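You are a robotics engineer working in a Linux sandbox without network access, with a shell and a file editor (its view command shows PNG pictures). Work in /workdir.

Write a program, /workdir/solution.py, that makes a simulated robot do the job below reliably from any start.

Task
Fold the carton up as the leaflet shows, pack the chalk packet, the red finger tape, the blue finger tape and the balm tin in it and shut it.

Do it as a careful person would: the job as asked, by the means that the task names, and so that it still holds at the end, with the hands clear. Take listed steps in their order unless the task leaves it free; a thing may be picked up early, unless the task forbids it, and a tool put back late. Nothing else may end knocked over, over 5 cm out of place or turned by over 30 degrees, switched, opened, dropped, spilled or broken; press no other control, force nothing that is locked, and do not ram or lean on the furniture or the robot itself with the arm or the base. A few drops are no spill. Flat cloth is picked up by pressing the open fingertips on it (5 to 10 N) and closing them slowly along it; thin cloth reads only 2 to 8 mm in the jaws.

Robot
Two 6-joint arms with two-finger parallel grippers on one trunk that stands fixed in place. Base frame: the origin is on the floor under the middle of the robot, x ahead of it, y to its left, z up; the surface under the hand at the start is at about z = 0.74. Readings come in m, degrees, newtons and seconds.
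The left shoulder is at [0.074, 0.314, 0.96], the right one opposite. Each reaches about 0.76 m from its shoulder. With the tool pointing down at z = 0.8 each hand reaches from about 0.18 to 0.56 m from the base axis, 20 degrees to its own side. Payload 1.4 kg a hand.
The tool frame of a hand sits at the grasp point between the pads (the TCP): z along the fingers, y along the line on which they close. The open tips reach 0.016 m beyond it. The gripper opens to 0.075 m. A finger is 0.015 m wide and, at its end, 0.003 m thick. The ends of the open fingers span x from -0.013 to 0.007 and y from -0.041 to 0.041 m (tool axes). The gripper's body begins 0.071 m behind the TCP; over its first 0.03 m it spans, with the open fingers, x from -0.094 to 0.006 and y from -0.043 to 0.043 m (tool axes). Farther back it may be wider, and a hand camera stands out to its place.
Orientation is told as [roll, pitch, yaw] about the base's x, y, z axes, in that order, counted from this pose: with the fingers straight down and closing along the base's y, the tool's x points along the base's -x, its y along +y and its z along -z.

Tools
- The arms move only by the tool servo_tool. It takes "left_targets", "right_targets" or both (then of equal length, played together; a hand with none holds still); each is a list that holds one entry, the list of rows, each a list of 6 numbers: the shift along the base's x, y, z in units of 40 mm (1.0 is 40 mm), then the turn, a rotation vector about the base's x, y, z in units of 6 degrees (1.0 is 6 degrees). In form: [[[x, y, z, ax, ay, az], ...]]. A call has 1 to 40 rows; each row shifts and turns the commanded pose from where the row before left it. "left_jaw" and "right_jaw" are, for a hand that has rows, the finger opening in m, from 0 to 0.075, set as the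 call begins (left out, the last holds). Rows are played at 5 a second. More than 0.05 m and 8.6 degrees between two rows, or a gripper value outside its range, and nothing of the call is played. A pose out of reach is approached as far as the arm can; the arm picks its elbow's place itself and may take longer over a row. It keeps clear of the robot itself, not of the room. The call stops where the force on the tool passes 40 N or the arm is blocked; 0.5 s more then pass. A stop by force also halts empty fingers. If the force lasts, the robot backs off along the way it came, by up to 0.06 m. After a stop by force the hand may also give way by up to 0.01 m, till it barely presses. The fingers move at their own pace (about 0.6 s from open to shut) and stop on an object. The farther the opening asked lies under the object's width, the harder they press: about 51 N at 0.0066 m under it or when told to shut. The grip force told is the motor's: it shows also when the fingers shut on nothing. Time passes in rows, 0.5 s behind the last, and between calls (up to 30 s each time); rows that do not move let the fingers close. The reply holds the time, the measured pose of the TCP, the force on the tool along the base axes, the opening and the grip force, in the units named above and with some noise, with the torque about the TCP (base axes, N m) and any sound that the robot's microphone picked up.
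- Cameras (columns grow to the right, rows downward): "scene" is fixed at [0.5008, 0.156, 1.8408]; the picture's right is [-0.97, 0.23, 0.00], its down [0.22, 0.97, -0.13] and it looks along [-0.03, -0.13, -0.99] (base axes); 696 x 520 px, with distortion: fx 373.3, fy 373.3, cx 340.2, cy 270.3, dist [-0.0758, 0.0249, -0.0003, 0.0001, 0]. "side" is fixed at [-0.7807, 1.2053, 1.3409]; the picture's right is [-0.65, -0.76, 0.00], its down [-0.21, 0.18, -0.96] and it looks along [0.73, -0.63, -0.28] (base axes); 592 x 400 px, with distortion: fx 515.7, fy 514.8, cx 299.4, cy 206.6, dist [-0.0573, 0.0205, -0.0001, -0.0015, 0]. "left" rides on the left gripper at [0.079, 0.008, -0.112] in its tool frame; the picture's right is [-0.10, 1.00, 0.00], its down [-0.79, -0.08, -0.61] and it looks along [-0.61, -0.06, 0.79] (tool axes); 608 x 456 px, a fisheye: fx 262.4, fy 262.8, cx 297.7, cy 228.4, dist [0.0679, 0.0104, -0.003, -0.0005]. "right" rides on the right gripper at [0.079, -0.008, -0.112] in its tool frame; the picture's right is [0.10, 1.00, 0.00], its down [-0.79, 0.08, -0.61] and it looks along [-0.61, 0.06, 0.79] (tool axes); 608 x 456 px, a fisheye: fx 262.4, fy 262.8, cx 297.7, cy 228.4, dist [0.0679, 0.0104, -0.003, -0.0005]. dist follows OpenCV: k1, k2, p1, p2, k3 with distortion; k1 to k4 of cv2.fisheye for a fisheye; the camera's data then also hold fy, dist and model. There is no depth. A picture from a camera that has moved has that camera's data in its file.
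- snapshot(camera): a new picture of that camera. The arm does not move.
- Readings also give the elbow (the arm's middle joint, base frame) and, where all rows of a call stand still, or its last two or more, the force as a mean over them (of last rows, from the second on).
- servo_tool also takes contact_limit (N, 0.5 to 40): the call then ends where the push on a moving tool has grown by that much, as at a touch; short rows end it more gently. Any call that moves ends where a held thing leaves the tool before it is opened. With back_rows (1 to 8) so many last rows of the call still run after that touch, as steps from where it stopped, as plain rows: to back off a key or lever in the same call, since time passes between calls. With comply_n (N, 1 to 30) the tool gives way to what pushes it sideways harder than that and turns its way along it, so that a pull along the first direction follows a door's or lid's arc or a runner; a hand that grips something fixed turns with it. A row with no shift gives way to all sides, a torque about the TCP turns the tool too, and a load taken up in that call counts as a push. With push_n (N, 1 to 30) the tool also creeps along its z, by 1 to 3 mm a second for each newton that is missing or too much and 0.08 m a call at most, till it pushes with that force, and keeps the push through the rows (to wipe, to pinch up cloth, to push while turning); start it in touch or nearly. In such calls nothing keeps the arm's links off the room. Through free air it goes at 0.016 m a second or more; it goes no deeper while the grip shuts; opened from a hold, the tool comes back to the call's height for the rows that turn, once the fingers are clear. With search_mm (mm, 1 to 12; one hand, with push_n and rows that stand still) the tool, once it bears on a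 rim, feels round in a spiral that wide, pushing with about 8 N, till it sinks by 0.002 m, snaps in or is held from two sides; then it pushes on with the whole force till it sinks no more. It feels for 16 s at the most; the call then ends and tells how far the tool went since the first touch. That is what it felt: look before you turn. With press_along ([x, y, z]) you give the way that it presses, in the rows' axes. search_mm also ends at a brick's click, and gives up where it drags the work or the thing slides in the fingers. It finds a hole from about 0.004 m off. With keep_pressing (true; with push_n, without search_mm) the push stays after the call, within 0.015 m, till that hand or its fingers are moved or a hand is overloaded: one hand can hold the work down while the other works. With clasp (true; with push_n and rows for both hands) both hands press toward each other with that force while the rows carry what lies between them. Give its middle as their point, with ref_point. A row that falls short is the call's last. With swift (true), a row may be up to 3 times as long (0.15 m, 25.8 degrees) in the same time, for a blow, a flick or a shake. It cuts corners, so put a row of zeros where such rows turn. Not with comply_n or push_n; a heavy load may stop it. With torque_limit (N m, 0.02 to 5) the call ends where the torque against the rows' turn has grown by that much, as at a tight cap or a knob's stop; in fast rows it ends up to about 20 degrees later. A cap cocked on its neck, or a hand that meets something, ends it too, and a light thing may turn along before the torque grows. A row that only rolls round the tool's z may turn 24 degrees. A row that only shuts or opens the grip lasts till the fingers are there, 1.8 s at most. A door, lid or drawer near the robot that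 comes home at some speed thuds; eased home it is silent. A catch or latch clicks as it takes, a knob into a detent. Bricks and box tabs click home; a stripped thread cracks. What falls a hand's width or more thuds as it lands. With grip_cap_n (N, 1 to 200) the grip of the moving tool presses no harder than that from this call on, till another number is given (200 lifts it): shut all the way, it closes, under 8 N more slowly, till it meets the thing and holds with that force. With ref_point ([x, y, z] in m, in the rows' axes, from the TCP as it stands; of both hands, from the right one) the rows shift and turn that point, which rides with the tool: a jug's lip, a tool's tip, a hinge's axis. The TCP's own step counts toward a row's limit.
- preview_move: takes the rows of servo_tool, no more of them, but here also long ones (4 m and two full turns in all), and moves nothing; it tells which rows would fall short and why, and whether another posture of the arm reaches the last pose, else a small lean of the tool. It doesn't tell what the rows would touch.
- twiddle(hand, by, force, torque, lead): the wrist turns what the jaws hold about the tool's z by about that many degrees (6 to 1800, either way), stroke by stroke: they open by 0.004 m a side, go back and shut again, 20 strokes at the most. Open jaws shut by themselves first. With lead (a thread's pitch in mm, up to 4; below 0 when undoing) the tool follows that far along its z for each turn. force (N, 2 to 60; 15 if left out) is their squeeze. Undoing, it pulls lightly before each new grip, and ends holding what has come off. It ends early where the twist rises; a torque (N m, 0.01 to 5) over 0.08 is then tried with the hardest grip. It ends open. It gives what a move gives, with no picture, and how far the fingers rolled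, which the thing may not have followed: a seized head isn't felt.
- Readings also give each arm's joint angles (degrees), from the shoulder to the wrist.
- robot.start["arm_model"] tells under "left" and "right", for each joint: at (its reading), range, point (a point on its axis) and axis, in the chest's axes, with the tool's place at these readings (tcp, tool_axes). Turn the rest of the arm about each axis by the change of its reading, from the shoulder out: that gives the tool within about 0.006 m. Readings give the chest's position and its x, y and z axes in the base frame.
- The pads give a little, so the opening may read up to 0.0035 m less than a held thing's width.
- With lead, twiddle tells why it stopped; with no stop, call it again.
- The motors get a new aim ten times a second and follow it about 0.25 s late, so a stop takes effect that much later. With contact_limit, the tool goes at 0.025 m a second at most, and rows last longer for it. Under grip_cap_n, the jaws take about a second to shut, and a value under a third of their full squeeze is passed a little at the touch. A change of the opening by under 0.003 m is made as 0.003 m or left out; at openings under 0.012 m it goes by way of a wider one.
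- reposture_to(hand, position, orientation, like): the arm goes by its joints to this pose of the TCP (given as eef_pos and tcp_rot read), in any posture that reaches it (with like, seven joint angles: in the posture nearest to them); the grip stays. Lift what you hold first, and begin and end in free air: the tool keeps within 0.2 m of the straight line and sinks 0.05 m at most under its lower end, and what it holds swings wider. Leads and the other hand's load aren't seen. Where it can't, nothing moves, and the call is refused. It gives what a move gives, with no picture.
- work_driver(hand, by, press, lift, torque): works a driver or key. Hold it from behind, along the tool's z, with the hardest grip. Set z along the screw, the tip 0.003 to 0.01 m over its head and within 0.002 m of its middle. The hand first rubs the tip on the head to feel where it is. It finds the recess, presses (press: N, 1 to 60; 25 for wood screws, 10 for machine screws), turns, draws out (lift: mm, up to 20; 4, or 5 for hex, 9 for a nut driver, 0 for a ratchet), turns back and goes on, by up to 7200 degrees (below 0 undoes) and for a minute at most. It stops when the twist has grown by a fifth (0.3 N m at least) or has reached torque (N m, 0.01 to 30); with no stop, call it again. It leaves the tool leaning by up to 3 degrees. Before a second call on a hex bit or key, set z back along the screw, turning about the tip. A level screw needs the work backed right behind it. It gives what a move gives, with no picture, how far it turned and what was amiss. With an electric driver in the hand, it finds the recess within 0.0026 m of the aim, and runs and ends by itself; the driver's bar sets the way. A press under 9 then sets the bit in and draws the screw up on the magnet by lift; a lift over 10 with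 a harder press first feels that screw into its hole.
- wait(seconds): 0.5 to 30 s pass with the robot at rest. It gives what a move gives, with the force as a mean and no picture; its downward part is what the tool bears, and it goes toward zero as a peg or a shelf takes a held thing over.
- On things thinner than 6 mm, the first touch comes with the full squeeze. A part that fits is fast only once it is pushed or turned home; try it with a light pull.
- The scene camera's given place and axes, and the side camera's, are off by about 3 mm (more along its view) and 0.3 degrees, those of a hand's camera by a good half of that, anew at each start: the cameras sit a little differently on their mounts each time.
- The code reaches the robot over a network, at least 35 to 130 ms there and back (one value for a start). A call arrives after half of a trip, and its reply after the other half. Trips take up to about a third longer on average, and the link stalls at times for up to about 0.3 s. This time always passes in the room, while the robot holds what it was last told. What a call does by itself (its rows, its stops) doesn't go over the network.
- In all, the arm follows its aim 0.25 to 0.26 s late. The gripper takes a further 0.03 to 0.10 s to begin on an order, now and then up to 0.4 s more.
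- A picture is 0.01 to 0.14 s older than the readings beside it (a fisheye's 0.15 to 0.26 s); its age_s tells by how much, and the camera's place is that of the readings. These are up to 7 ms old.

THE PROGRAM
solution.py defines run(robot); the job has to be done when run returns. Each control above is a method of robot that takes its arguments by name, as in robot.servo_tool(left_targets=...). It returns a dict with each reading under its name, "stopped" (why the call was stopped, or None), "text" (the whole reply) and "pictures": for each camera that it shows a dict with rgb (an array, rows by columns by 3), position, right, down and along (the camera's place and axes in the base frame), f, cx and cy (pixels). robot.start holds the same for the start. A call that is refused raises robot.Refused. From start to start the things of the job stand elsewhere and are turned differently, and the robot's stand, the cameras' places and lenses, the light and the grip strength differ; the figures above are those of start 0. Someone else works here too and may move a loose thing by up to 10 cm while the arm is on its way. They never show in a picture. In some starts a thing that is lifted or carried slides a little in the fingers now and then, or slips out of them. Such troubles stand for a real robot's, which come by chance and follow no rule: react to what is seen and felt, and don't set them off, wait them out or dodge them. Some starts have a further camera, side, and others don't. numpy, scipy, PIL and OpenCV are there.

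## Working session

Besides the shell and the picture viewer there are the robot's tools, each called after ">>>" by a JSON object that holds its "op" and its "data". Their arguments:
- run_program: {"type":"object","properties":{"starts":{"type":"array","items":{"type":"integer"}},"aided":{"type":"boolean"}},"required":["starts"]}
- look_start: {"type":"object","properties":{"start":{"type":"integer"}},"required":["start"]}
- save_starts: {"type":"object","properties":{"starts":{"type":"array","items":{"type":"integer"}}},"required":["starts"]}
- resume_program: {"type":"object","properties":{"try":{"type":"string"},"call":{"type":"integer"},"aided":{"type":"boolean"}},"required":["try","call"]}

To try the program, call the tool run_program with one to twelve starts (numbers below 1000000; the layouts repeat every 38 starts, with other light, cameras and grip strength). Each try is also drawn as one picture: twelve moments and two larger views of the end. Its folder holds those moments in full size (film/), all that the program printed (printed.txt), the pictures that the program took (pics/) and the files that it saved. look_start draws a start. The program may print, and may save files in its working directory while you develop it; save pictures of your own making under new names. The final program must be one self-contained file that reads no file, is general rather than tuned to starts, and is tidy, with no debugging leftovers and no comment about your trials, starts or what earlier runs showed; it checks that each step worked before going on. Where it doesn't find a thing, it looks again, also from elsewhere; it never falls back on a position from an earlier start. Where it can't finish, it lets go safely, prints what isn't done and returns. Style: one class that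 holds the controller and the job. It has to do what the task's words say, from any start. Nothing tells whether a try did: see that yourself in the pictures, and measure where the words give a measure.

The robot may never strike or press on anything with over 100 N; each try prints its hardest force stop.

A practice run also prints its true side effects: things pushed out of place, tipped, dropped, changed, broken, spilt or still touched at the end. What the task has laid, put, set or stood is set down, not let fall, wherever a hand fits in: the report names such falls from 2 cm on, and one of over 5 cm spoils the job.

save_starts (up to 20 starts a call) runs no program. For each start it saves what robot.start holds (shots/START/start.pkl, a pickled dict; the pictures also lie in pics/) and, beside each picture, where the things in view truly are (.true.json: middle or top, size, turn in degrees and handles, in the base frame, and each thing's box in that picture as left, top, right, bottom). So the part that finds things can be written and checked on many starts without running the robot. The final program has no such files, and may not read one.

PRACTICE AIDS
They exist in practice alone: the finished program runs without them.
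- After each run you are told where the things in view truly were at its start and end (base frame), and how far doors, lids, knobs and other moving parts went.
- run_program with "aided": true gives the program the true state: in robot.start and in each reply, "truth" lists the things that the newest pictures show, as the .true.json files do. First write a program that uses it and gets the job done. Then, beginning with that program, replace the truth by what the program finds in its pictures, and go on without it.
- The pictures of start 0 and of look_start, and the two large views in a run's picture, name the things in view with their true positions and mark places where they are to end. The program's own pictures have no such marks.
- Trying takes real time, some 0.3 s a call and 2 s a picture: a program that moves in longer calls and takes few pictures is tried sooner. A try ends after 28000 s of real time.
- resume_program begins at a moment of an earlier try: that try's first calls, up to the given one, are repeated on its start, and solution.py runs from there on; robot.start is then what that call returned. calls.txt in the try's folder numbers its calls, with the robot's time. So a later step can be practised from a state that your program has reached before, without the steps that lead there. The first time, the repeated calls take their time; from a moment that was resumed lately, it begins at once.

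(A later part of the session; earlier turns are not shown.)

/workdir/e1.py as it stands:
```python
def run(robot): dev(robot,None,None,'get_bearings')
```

View /workdir/m1.png

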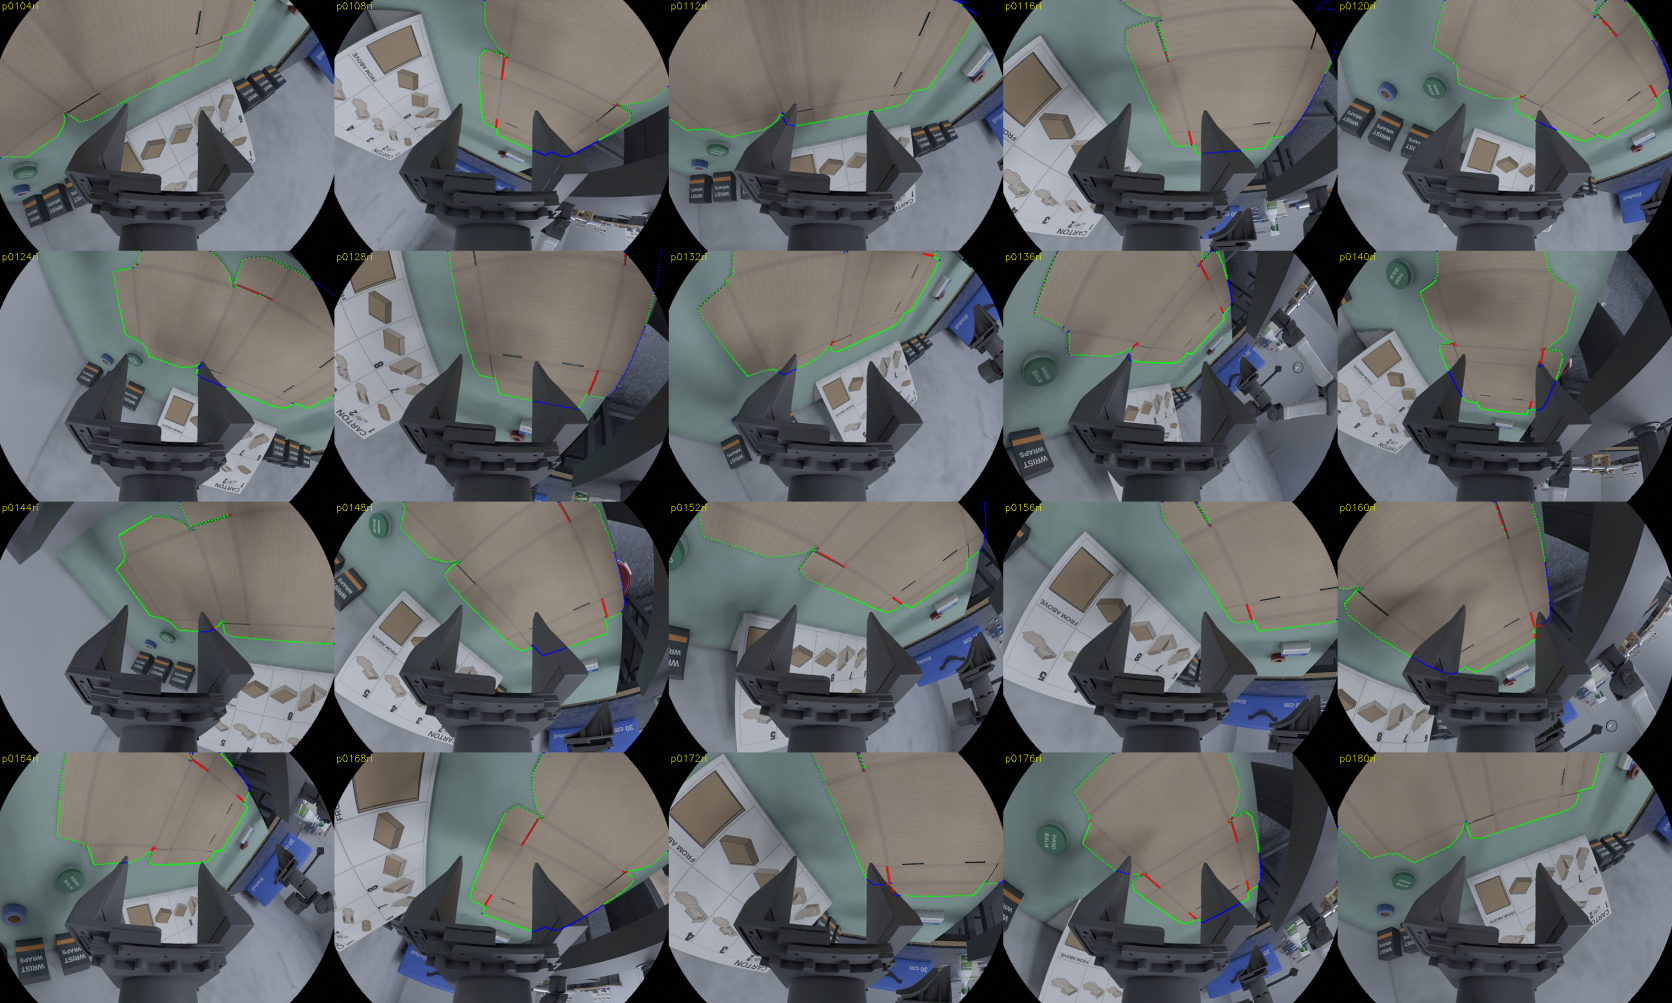

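```bash
cd /workdir && wc -l src/*.py && cat go.sh lg.sh build.py
```

```text
  114 src/a_head.py
  246 src/a_shape.py
   51 src/b_class.py
  240 src/c_arm.py
  203 src/d_see.py
  107 src/e_about.py
  344 src/f_fold.py
  181 src/g_pack.py
   52 src/h_shut.py
 1538 total
#!/bin/bash
# go.sh FIRST LAST [RUN CALL]   (FIRST/LAST may be -)
cd /workdir; F=$([ "$1" = - ] && echo None || echo "'$1'"); L=$([ "$2" = - ] && echo None || echo "'$2'")
cat x_extra.py > e1.py 2>/dev/null
echo "def run(robot): dev(robot,$([ -n "$3" ] && echo "($3,$4)" || echo None),$F,$L)" >> e1.py
python3 build.py e1.py
#!/bin/bash
# lg.sh nLines [run [start]]   (G=pattern filters)
cd /workdir; R=$(printf %03d ${2:-$((10#$(ls runs|tail -1|cut -c1-3)))})
for D in runs/${R}_start${3:-*}; do echo $D
sed -E 's/\. +/ /g; s/\.\]/]/g; s/\[ +/[/g; s/ +\]/]/g; s/ +/ /g; s/array//g; s/\b0\.([0-9])/.\1/g' $D/log.txt | grep -E "${G:-.}" | cut -c1-${W:-230} | tail -n $1; done
# python3 build.py [experiment file]  -> solution.py (with dev tail when an experiment is given)
import sys,glob
s=''
for f in sorted(glob.glob('/workdir/src/*.py')):
    t=open(f).read().strip('\n')
    s+=('' if not s else '\n\n' if t.startswith('    ') else '\n\n\n')+t
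s+='\n'
open('/workdir/core.py','w').write(s)
if len(sys.argv)>1: s+='\n\n'+open('/workdir/devtail.py').read()+'\n'+open(sys.argv[1]).read()
open('/workdir/solution.py','w').write(s)
compile(s,'solution.py','exec')
```

```bash
cd /workdir && cat src/a_head.py src/a_shape.py src/b_class.py
```

```text
"""Folds a flat mailer carton, packs four small things into it and shuts it."""
import re
from collections import namedtuple
from itertools import product
from types import SimpleNamespace

import cv2
import numpy as np
from scipy.optimize import least_squares
from scipy.spatial.transform import Rotation

HANDS = {"left": 1, "right": -1}       # and the sign of y on their side
X, Y, UP = np.eye(3)
DEGREE = np.pi / 180
TABLE = 0.74
TABLE_MIDDLE = np.array([0.5, 0.05])   # of the part that is searched
TABLE_GRID = np.stack(np.meshgrid(np.arange(0.1, 1, 0.005), np.arange(-0.75, 0.75, 0.005), TABLE,
                                  indexing="ij"), -1)[:, :, 0]
TABLE_COLOUR = np.float32([-0.16, -0.07, 4.7])     # logarithms: red and blue over green, brightness
HOME = np.array([0.29, 0.34, 0.88])    # where the left hand waits; the right one opposite
TIP = np.array([0, 0, 0.016])          # the fingertips, in the tool frame
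JAW = 0.075                            # the widest opening
DOWN = np.diag([-1.0, 1.0, -1.0])      # the tool's axes at roll = pitch = yaw = 0

# The arms: which of the told joints move, and how these give way.
JOINTS = [0, 1, 3, 4, 5, 6]
STIFFNESS = np.array([80.0, 80, 80, 10, 10, 10])               # N m / rad
FRICTION = np.radians([0.4, 1.35, 1.2, 1.05, 0.8, 0.58])       # lag behind the command
FLEX = np.radians([0.12, 0.08, 0.15, 0.55, 0.55, 0.55])        # unread bend per N m
GRIPPER_CORNERS = np.array([[-0.044, 0.075, -0.09], [-0.044, -0.075, -0.09], [0.1, 0, -0.12]])
HULL = np.array([[x, y * sign, z] for sign in (1, -1) for x, y, z in (
    (0, 0.041, 0.016), (-0.094, 0.043, -0.071), (-0.044, 0.062, -0.09), (0.1, 0.018, -0.12), (-0.044, 0.04, -0.24))])
CHEST_FRONT, CHEST_MARGIN = 0.15, 0.01
LINK_MASS = np.array([1.3, 1.0, 0.45, 0.4, 0.7])
# Likely size of an arm's errors: joint zeros, sag, base shift and tilt, link lengths, tool.
ARM_ERROR = np.r_[np.radians([2] * 6), np.radians([0.1, 0.2, 0.5, 0.5]), [0.01, 0.01, 0.004],
                  np.radians([0.4] * 2), [0.006] * 2, [0.002] * 3]

SIGHTS = 20                            # views from which these are learnt

# A point of a path: the tool's `spot` is `at` a place, the tool has the axes `turn`
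# and pushes there with `force`.
Way = namedtuple("Way", "at turn force spot", defaults=(np.zeros(3), TIP))


class Fault(Exception):
    """A step did not go as planned."""


def sin(degrees):
    return np.sin(np.radians(degrees))


def cos(degrees):
    return np.cos(np.radians(degrees))


def unit(vector):
    return np.asarray(vector, float) / np.linalg.norm(vector)


def wrap(degrees):
    return (degrees + 180) % 360 - 180


def spin(vector):
    """The rotation matrix of a rotation vector."""
    return Rotation.from_rotvec(vector).as_matrix()


def about(axis, degrees):
    return spin(unit(axis) * np.radians(degrees))


def between(a, b):
    """The rotation vector that turns the axes a into the axes b."""
    return Rotation.from_matrix(b @ a.T).as_rotvec()


def square(matrix):
    """The nearest rotation matrix."""
    u, _, v = np.linalg.svd(matrix)
    return u @ v


def slant(camera, lean=0, way=X, tilt=0):
    """Tool axes with the camera on a given side and the fingers down.

    The fingers then swing toward `way` by `tilt`, and away from the camera's side by `lean`.
    """
    z = unit(way * sin(tilt) - UP * cos(tilt))
    x = unit(camera - z * (z @ camera))
    return about(np.cross(UP, camera), lean) @ np.stack([x, np.cross(z, x), z], 1)


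def finger(turn, side, opening):
    """In the tool frame, the tip of the finger that lies toward `side`."""
    return TIP + Y * np.sign(turn[:, 1] @ side) * opening / 2


def hull(way):
    """The outermost points of the hand."""
    return way.at + (HULL - way.spot) @ way.turn.T


def raised(way, level):
    """The way, without its push, lifted till no part of the hand is under the level."""
    return Way(way.at + UP * max(0, level - hull(way)[:, 2].min()), way.turn, spot=way.spot)


def rising(out, angle):
    """The direction of card that lay along `out` and is folded up by the angle."""
    return out * cos(angle) + UP * sin(angle)

# The blank, as it lies flat: x runs across it, y toward the lid, from the middle of the base.
# A panel hangs on its parent by a crease that lies `crease` metres `outward` from that middle.
Panel = namedtuple("Panel", "parent outward crease width outline")
CARD = 0.003
SIDE_NAMES = {1: "right", -1: "left"}
# Where a crease is worked: a point on it, the way out over the flat card, the card's width, the camera's side.
Crease = namedtuple("Crease", "at out width camera")


def strip(start, end, half_width, half_end=None):
    half_end = half_end or half_width
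    return [(-half_width, start), (half_width, start), (half_end, end), (-half_end, end)]


def blank():
    panels = {
        "base": Panel(None, Y, 0, 0, strip(-0.0815, 0.0815, 0.0965)),
        "front wall": Panel("base", -Y, 0.0815, 0.0492, strip(-0.0815, -0.1307, 0.0965)),
        "wall top": Panel("front wall", -Y, 0.1307, 0.0067, strip(-0.1307, -0.1374, 0.094)),
        "inner wall": Panel("wall top", -Y, 0.1374, 0.0466, strip(-0.1374, -0.1845, 0.094, 0.091)),
        "back wall": Panel("base", Y, 0.0815, 0.049, strip(0.0815, 0.1304, 0.0965)),
        "lid": Panel("back wall", Y, 0.1304, 0.153, strip(0.1304, 0.2835, 0.092)),
        "flap": Panel("lid", Y, 0.2835, 0.0415, strip(0.2835, 0.325, 0.087, 0.076))}
    for sign, name in SIDE_NAMES.items():
        side = f"{name} side"
        for part, panel in {
            side: Panel("base", sign * X, 0.0965, 0.0492, [
                (0.0965, -0.078), (0.1457, -0.078), (0.1457, 0.078), (0.0965, 0.078)]),
            f"{name} front ear": Panel(side, -Y, 0.078, 0.0595, [
                (0.0985, -0.078), (0.1445, -0.078), (0.143, -0.1165), (0.1325, -0.1375), (0.0985, -0.1375)]),
            f"{name} back ear": Panel(side, Y, 0.078, 0.0565, [
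                (0.0985, 0.078), (0.1445, 0.078), (0.143, 0.118), (0.1325, 0.1345), (0.0985, 0.1345)]),
            f"{name} wing": Panel("lid", sign * X, 0.092, 0.0407, [
                (0.092, 0.136), (0.107, 0.144), (0.121, 0.16), (0.1327, 0.181), (0.1327, 0.261), (0.092, 0.276)]),
        }.items():
            panels[part] = panel._replace(outline=[(sign * x, y) for x, y in panel.outline])
    return panels


def prism(outline, low, high):
    return np.array([(x, y, z) for z in (low, high) for x, y in outline])


def faces(outline):
    """The ten planes (normal, offset) that bound a piece of card; some may repeat."""
    corners = prism(outline, 0, 0)[:len(outline)]
    normals = np.cross(np.roll(corners, -1, 0) - corners, UP)
    normals *= np.sign(((corners - corners.mean(0)) * normals).sum(1))[:, None]
    normals /= np.linalg.norm(normals, axis=1)[:, None]
    planes = np.c_[normals, (normals * corners).sum(1)]
    return np.vstack([np.r_[UP, CARD], np.r_[-UP, 0], np.resize(planes, (6, 4))])


def rims(panels, spacing=0.004):
    """Points along both rims of every panel: rows of place, direction and the panel's number."""
    rows = []
    for number, panel in enumerate(panels.values()):
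        for a, b in zip(np.array(panel.outline), np.roll(panel.outline, -1, 0)):
            count = int(np.linalg.norm(b - a) / spacing)
            rows += [[*(a + (b - a) * (k + 0.5) / count), z, *unit(b - a), 0, number]
                     for k in range(count) for z in (0, CARD)]
    return np.array(rows)


PANELS = blank()
PARTS = list(PANELS)
FACES = np.array([faces(panel.outline) for panel in PANELS.values()])
RIMS = rims(PANELS)


def disc(radius):
    return [(radius * cos(angle), radius * sin(angle)) for angle in range(0, 360, 20)]


def ring(colour):
    return [(colour, prism(disc(0.024), 0, 0.02)), ("ground", prism(disc(0.0135), 0.02, 0.02))]


# The things to pack; a slot is given in the base frame's axes, from the middle of the carton.
Item = namedtuple("Item", "solids height radius round hand slot")
ITEMS = {
    "red finger tape": Item(ring("red"), 0.02, 0.024, True, "left", (0.042, -0.03)),
    "chalk packet": Item([("white", prism(strip(-0.025, 0.025, 0.0375), 0, 0.024)),
                          ("blue", prism(strip(-0.025, -0.008, 0.0375), 0.024, 0.024))],
                         0.024, 0.045, False, "left", (-0.036, -0.029)),
    "blue finger tape": Item(ring("blue"), 0.02, 0.024, True, "right", (-0.038, 0.033)),
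    "balm tin": Item([("green", prism(disc(0.025), 0, 0.02))], 0.02, 0.025, True, "right", (0.038, 0.033))}


def hangs_on(part, other):
    return part == other or part is not None and hangs_on(PANELS[part].parent, other)


CARRIES = np.array([[hangs_on(part, other) for other in PARTS] for part in PARTS])


def panel_frames(place, folds):
    """The turns and shifts that take the panels from the flat blank to where they are."""
    turns, shifts = [about(UP, place[2])], [np.r_[place[:2], TABLE]]
    for part in PARTS[1:]:
        panel = PANELS[part]
        turn, shift = turns[PARTS.index(panel.parent)], shifts[PARTS.index(panel.parent)]
        fold = about(np.cross(panel.outward, UP), folds[part])
        pivot = panel.outward * panel.crease + UP * CARD / 2
        turns.append(turn @ fold)
        shifts.append(shift + turn @ (pivot - fold @ pivot))
    return np.array(turns), np.array(shifts)


def card_solids(folds):
    """The carton as coloured solids, in its own frame."""
    turns, shifts = panel_frames(np.zeros(3), folds)
    return [("card", prism(panel.outline, 0, CARD) @ turn.T + shift - TABLE * UP)
            for panel, turn, shift in zip(PANELS.values(), turns, shifts)]


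def first_hit(eye, targets, turns, shifts):
    """The number of the panel that the eye sees in the direction of each target, or -1."""
    normals = np.einsum("pij,pfj->pfi", turns, FACES[..., :3])
    gap = FACES[..., 3] + np.einsum("pfi,pi->pf", normals, shifts - eye)
    rate = (normals.reshape(-1, 3) @ (targets - eye).T).reshape(*gap.shape, -1)
    reach = gap[..., None] / np.where(rate == 0, 1e-12, rate)
    enter, leave = np.where(rate < 0, reach, 0).max(1), np.where(rate >= 0, reach, np.inf).min(1)
    enter[enter >= leave] = np.inf
    return np.where(np.isfinite(enter.min(0)), enter.argmin(0), -1)


def project(view, points):
    """Pixels of points in the base frame."""
    x, y, z = np.moveaxis((points - view.eye) @ view.axes, -1, 0)
    k = view.dist
    if view.fisheye:
        radius = np.hypot(x, y) + 1e-12
        angle = np.arctan2(radius, z)
        scale = angle * np.polyval([*k[::-1], 1], np.minimum(angle, 1.5) ** 2) / radius
        flat = x * scale, y * scale
    else:
        x, y = np.clip([x, y] / np.maximum(z, 1e-3), -2, 2)
        r2 = x * x + y * y
        scale = np.polyval([k[4], k[1], k[0], 1], r2)
        flat = (x * scale + 2 * k[2] * x * y + k[3] * (r2 + 2 * x * x),
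                y * scale + 2 * k[3] * x * y + k[2] * (r2 + 2 * y * y))
    return np.stack(flat, -1) * view.focal + view.centre


def read(view, pixels):
    """Redness, blueness and brightness, against the table's, at a 2-D array of pixels."""
    return np.moveaxis(cv2.remap(view.colour, pixels.astype(np.float32), None, cv2.INTER_LINEAR,
                                 borderValue=(0, 0, -9)), -1, 0)


def ramp(value, zero, one):
    return np.clip((value - zero) / (one - zero), 0, 1)


def warmth(colour):
    """0 on the table, 1 on card."""
    return (colour[0] - colour[1]) / 0.39


def likeness(colour, kind):
    """How much, from 0 to 1, colours look like a kind of surface."""
    red, blue, bright = colour
    if kind == "ground":
        return np.maximum(likeness(colour, "table"), likeness(colour, "card"))
    return ramp(bright, -1.7, -1.4) * {
        "table": lambda: ramp(abs(red), 0.11, 0.07) * ramp(abs(blue), 0.11, 0.07),
        "card": lambda: ramp(warmth(colour), 0.45, 0.7) * ramp(blue + 0.15 * red, 0.05, 0.01),
        "white": lambda: ramp(abs(red - 0.16), 0.1, 0.06) * ramp(blue, 0, 0.04) * ramp(bright, -0.7, -0.45),
        "blue": lambda: ramp(blue - red, 0.17, 0.33),
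        "red": lambda: ramp(red, 0.3, 0.5) * ramp(blue + 0.15 * red, 0.01, 0.05),
        "green": lambda: ramp(red, -0.1, -0.2) * ramp(blue, -0.02, -0.07),
    }[kind]()


def match(view, solids, around, centre, span, headings, cell, height=0.0):
    """Where on the table, within span of centre, the view best shows coloured convex solids.

    The solids are (kind, corners), later ones hiding earlier ones, and stand on the kind `around`.
    Returns the score, from 0 to 1, and the place (x, y, heading).
    """
    level = TABLE + height
    middle = np.r_[centre[:2], level]
    shadows = []
    for heading in headings:
        corners = [np.r_[centre[:2], TABLE] + solid @ about(UP, heading).T - view.eye for _, solid in solids]
        shadows.append([(view.eye + part * ((level - view.eye[2]) / part[:, 2:]) - middle)[:, :2] / cell
                        for part in corners])
    band = max(2, round(0.008 / cell))
    half = np.ceil(np.abs(np.vstack(sum(shadows, []))).max(0)).astype(int) + band + 1
    room = np.ceil(np.ones(2) * span / cell).astype(int)
    grid = np.stack(np.meshgrid(*[np.arange(-n, n + 1) * cell for n in half + room], 0), -1)[:, :, 0]
    colour = read(view, project(view, middle + grid))
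    kinds = list(dict.fromkeys([around] + [kind for kind, _ in solids]))
    maps = [likeness(colour, kind).astype(np.float32) for kind in kinds]
    best = 0, np.r_[centre[:2], headings[0]]
    for heading, shadow in zip(headings, shadows):
        labels = np.zeros(2 * half[::-1] + 1, np.uint8)
        for (kind, _), outline in zip(solids, shadow):
            hull = cv2.convexHull(np.round((outline + half) * 16).astype(np.int32))
            cv2.fillConvexPoly(labels, hull, kinds.index(kind), shift=4)
        near = cv2.dilate(labels, np.ones((2 * band + 1,) * 2)) > 0
        masks = [((labels == number) & near).astype(np.float32) for number in range(len(kinds))]
        score = np.prod([cv2.matchTemplate(seen, mask / max(1, mask.sum()), cv2.TM_CCORR).clip(0)
                         for seen, mask in zip(maps, masks)], 0) ** (1 / len(kinds))
        _, top, _, where = cv2.minMaxLoc(score)
        if top > best[0]:
            best = top, np.r_[centre[:2] + (where - room) * cell, heading]
    return best


def seek_rims(view, turns, shifts, reach, parts=PARTS):
    """Find the picture's edges within `reach` pixels of those rims of the parts that should show."""
    rims = RIMS[np.isin(RIMS[:, 6], [PARTS.index(part) for part in parts])]
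    owner = rims[:, 6].astype(int)
    points = np.einsum("nij,nj->ni", turns[owner], rims[:, :3]) + shifts[owner]
    along = np.einsum("nij,nj->ni", turns[owner], rims[:, 3:6])
    across = np.cross(points - view.eye, along)
    across /= np.linalg.norm(across, axis=1)[:, None] + 1e-12
    hits = np.array([first_hit(view.eye, points + across * step, turns, shifts) for step in (-3e-4, 3e-4)])
    # Card that faces up is brighter than card that stands; against the table its colour tells.
    facing = turns[:, 2, 2] * np.sign(((view.eye - shifts) * turns[:, :, 2]).sum(1))
    shade, outer = np.diff(np.maximum(facing, 0)[hits], axis=0)[0], (hits < 0).any(0)
    sign = np.where(outer, np.sign(hits[1] - hits[0]), np.sign(shade))
    keep = (hits == owner).any(0) & (outer | (abs(shade) > 0.4))
    if not keep.any():
        return None
    owner, points, along, outer = owner[keep], points[keep], along[keep], outer[keep]
    across = (across * sign[:, None])[keep]
    pixels = project(view, points)
    normal, tangent = ((project(view, points + 1e-4 * way) - pixels) * 1e4 for way in (across, along))
    scale, length = np.linalg.norm(normal, axis=1), np.linalg.norm(tangent, axis=1) + 1e-9
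    steps = np.arange(-reach - 3, reach + 3.1, 0.5)
    line = pixels[:, None] + steps[:, None] * (normal / scale[:, None])[:, None]
    colour = np.mean([read(view, line + k * (tangent / length[:, None])[:, None]) for k in (-1.5, 0, 1.5)], 0)
    card, table = likeness(colour, "card"), likeness(colour, "table")
    signal = np.where(outer[:, None], warmth(colour) / 0.5, colour[2] / 0.2)
    slope = signal[:, 9:-3] - signal[:, 3:-9]
    strength = slope * card[:, 12:] * np.where(outer[:, None], table, card)[:, :-12]
    rows, best = np.arange(len(points)), strength.argmax(1)
    before, top, after = (slope[rows, np.clip(best + k, 0, slope.shape[1] - 1)] for k in (-1, 0, 1))
    fine = np.clip(0.5 * (after - before) / np.maximum(2 * top - before - after, 1e-6), -1, 1)
    return SimpleNamespace(
        owner=owner, points=points, across=across, scale=scale, pixels=pixels,
        offset=steps[6:-6][best] + fine / 2, found=ramp(strength[rows, best], 0.3, 0.9),
        clear=np.maximum(card, table)[:, [0, -1]].min(1), weight=np.minimum(1, length / scale * 1.3))
class CartonPacker:
    """The controller and the job."""

    def __init__(self, robot):
        self.robot, self.now = robot, robot.start
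        self.arms = {hand: self.make_arm(hand) for hand in HANDS}
        self.lost = set()                       # hands whose commanded pose the robot has changed by itself
        self.clicks = 0
        self.table_colour = {}                  # as each camera sees it
        self.wall = -np.inf                     # y of the wall on the right, once it is seen
        self.place = None                       # of the carton: x, y, heading
        self.folds = dict.fromkeys(PARTS, 0.0)
        self.items = {}                         # name: place
        for hand in HANDS:
            self.take_over(hand)

    def steps(self):
        return [("finding the carton and the things", self.get_bearings),
                ("making room", self.make_room),
                ("folding the sides up", self.fold_sides),
                ("folding the ears in", self.fold_ears),
                ("folding the front wall up and rolling it in", self.fold_front),
                ("creasing the lid's wings and flap", self.crease_lid),
                ("folding the back wall up", self.fold_back),
                ("packing", self.pack),
                ("shutting the lid", self.shut)]

    def work(self):
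        """Do the steps in order, and leave the hands clear whatever comes of them."""
        steps = self.steps()
        for number, (_, step) in enumerate(steps):
            try:
                step()
            except Fault as fault:
                print(f"Gave up, as {fault}. Not done:", "; ".join(name for name, _ in steps[number:]))
                break
        self.recover()

    def persist(self, failure, look, done, act, tries=4):
        """Look, and act till a look shows that it is done; `act` gets the number of its try."""
        for attempt in range(tries + 1):
            try:
                look()
                if done():
                    return
                if attempt < tries:
                    act(attempt)
            except (Fault, self.robot.Refused) as fault:
                print("Trying again:", fault)
                self.recover()
        raise Fault(failure)
```

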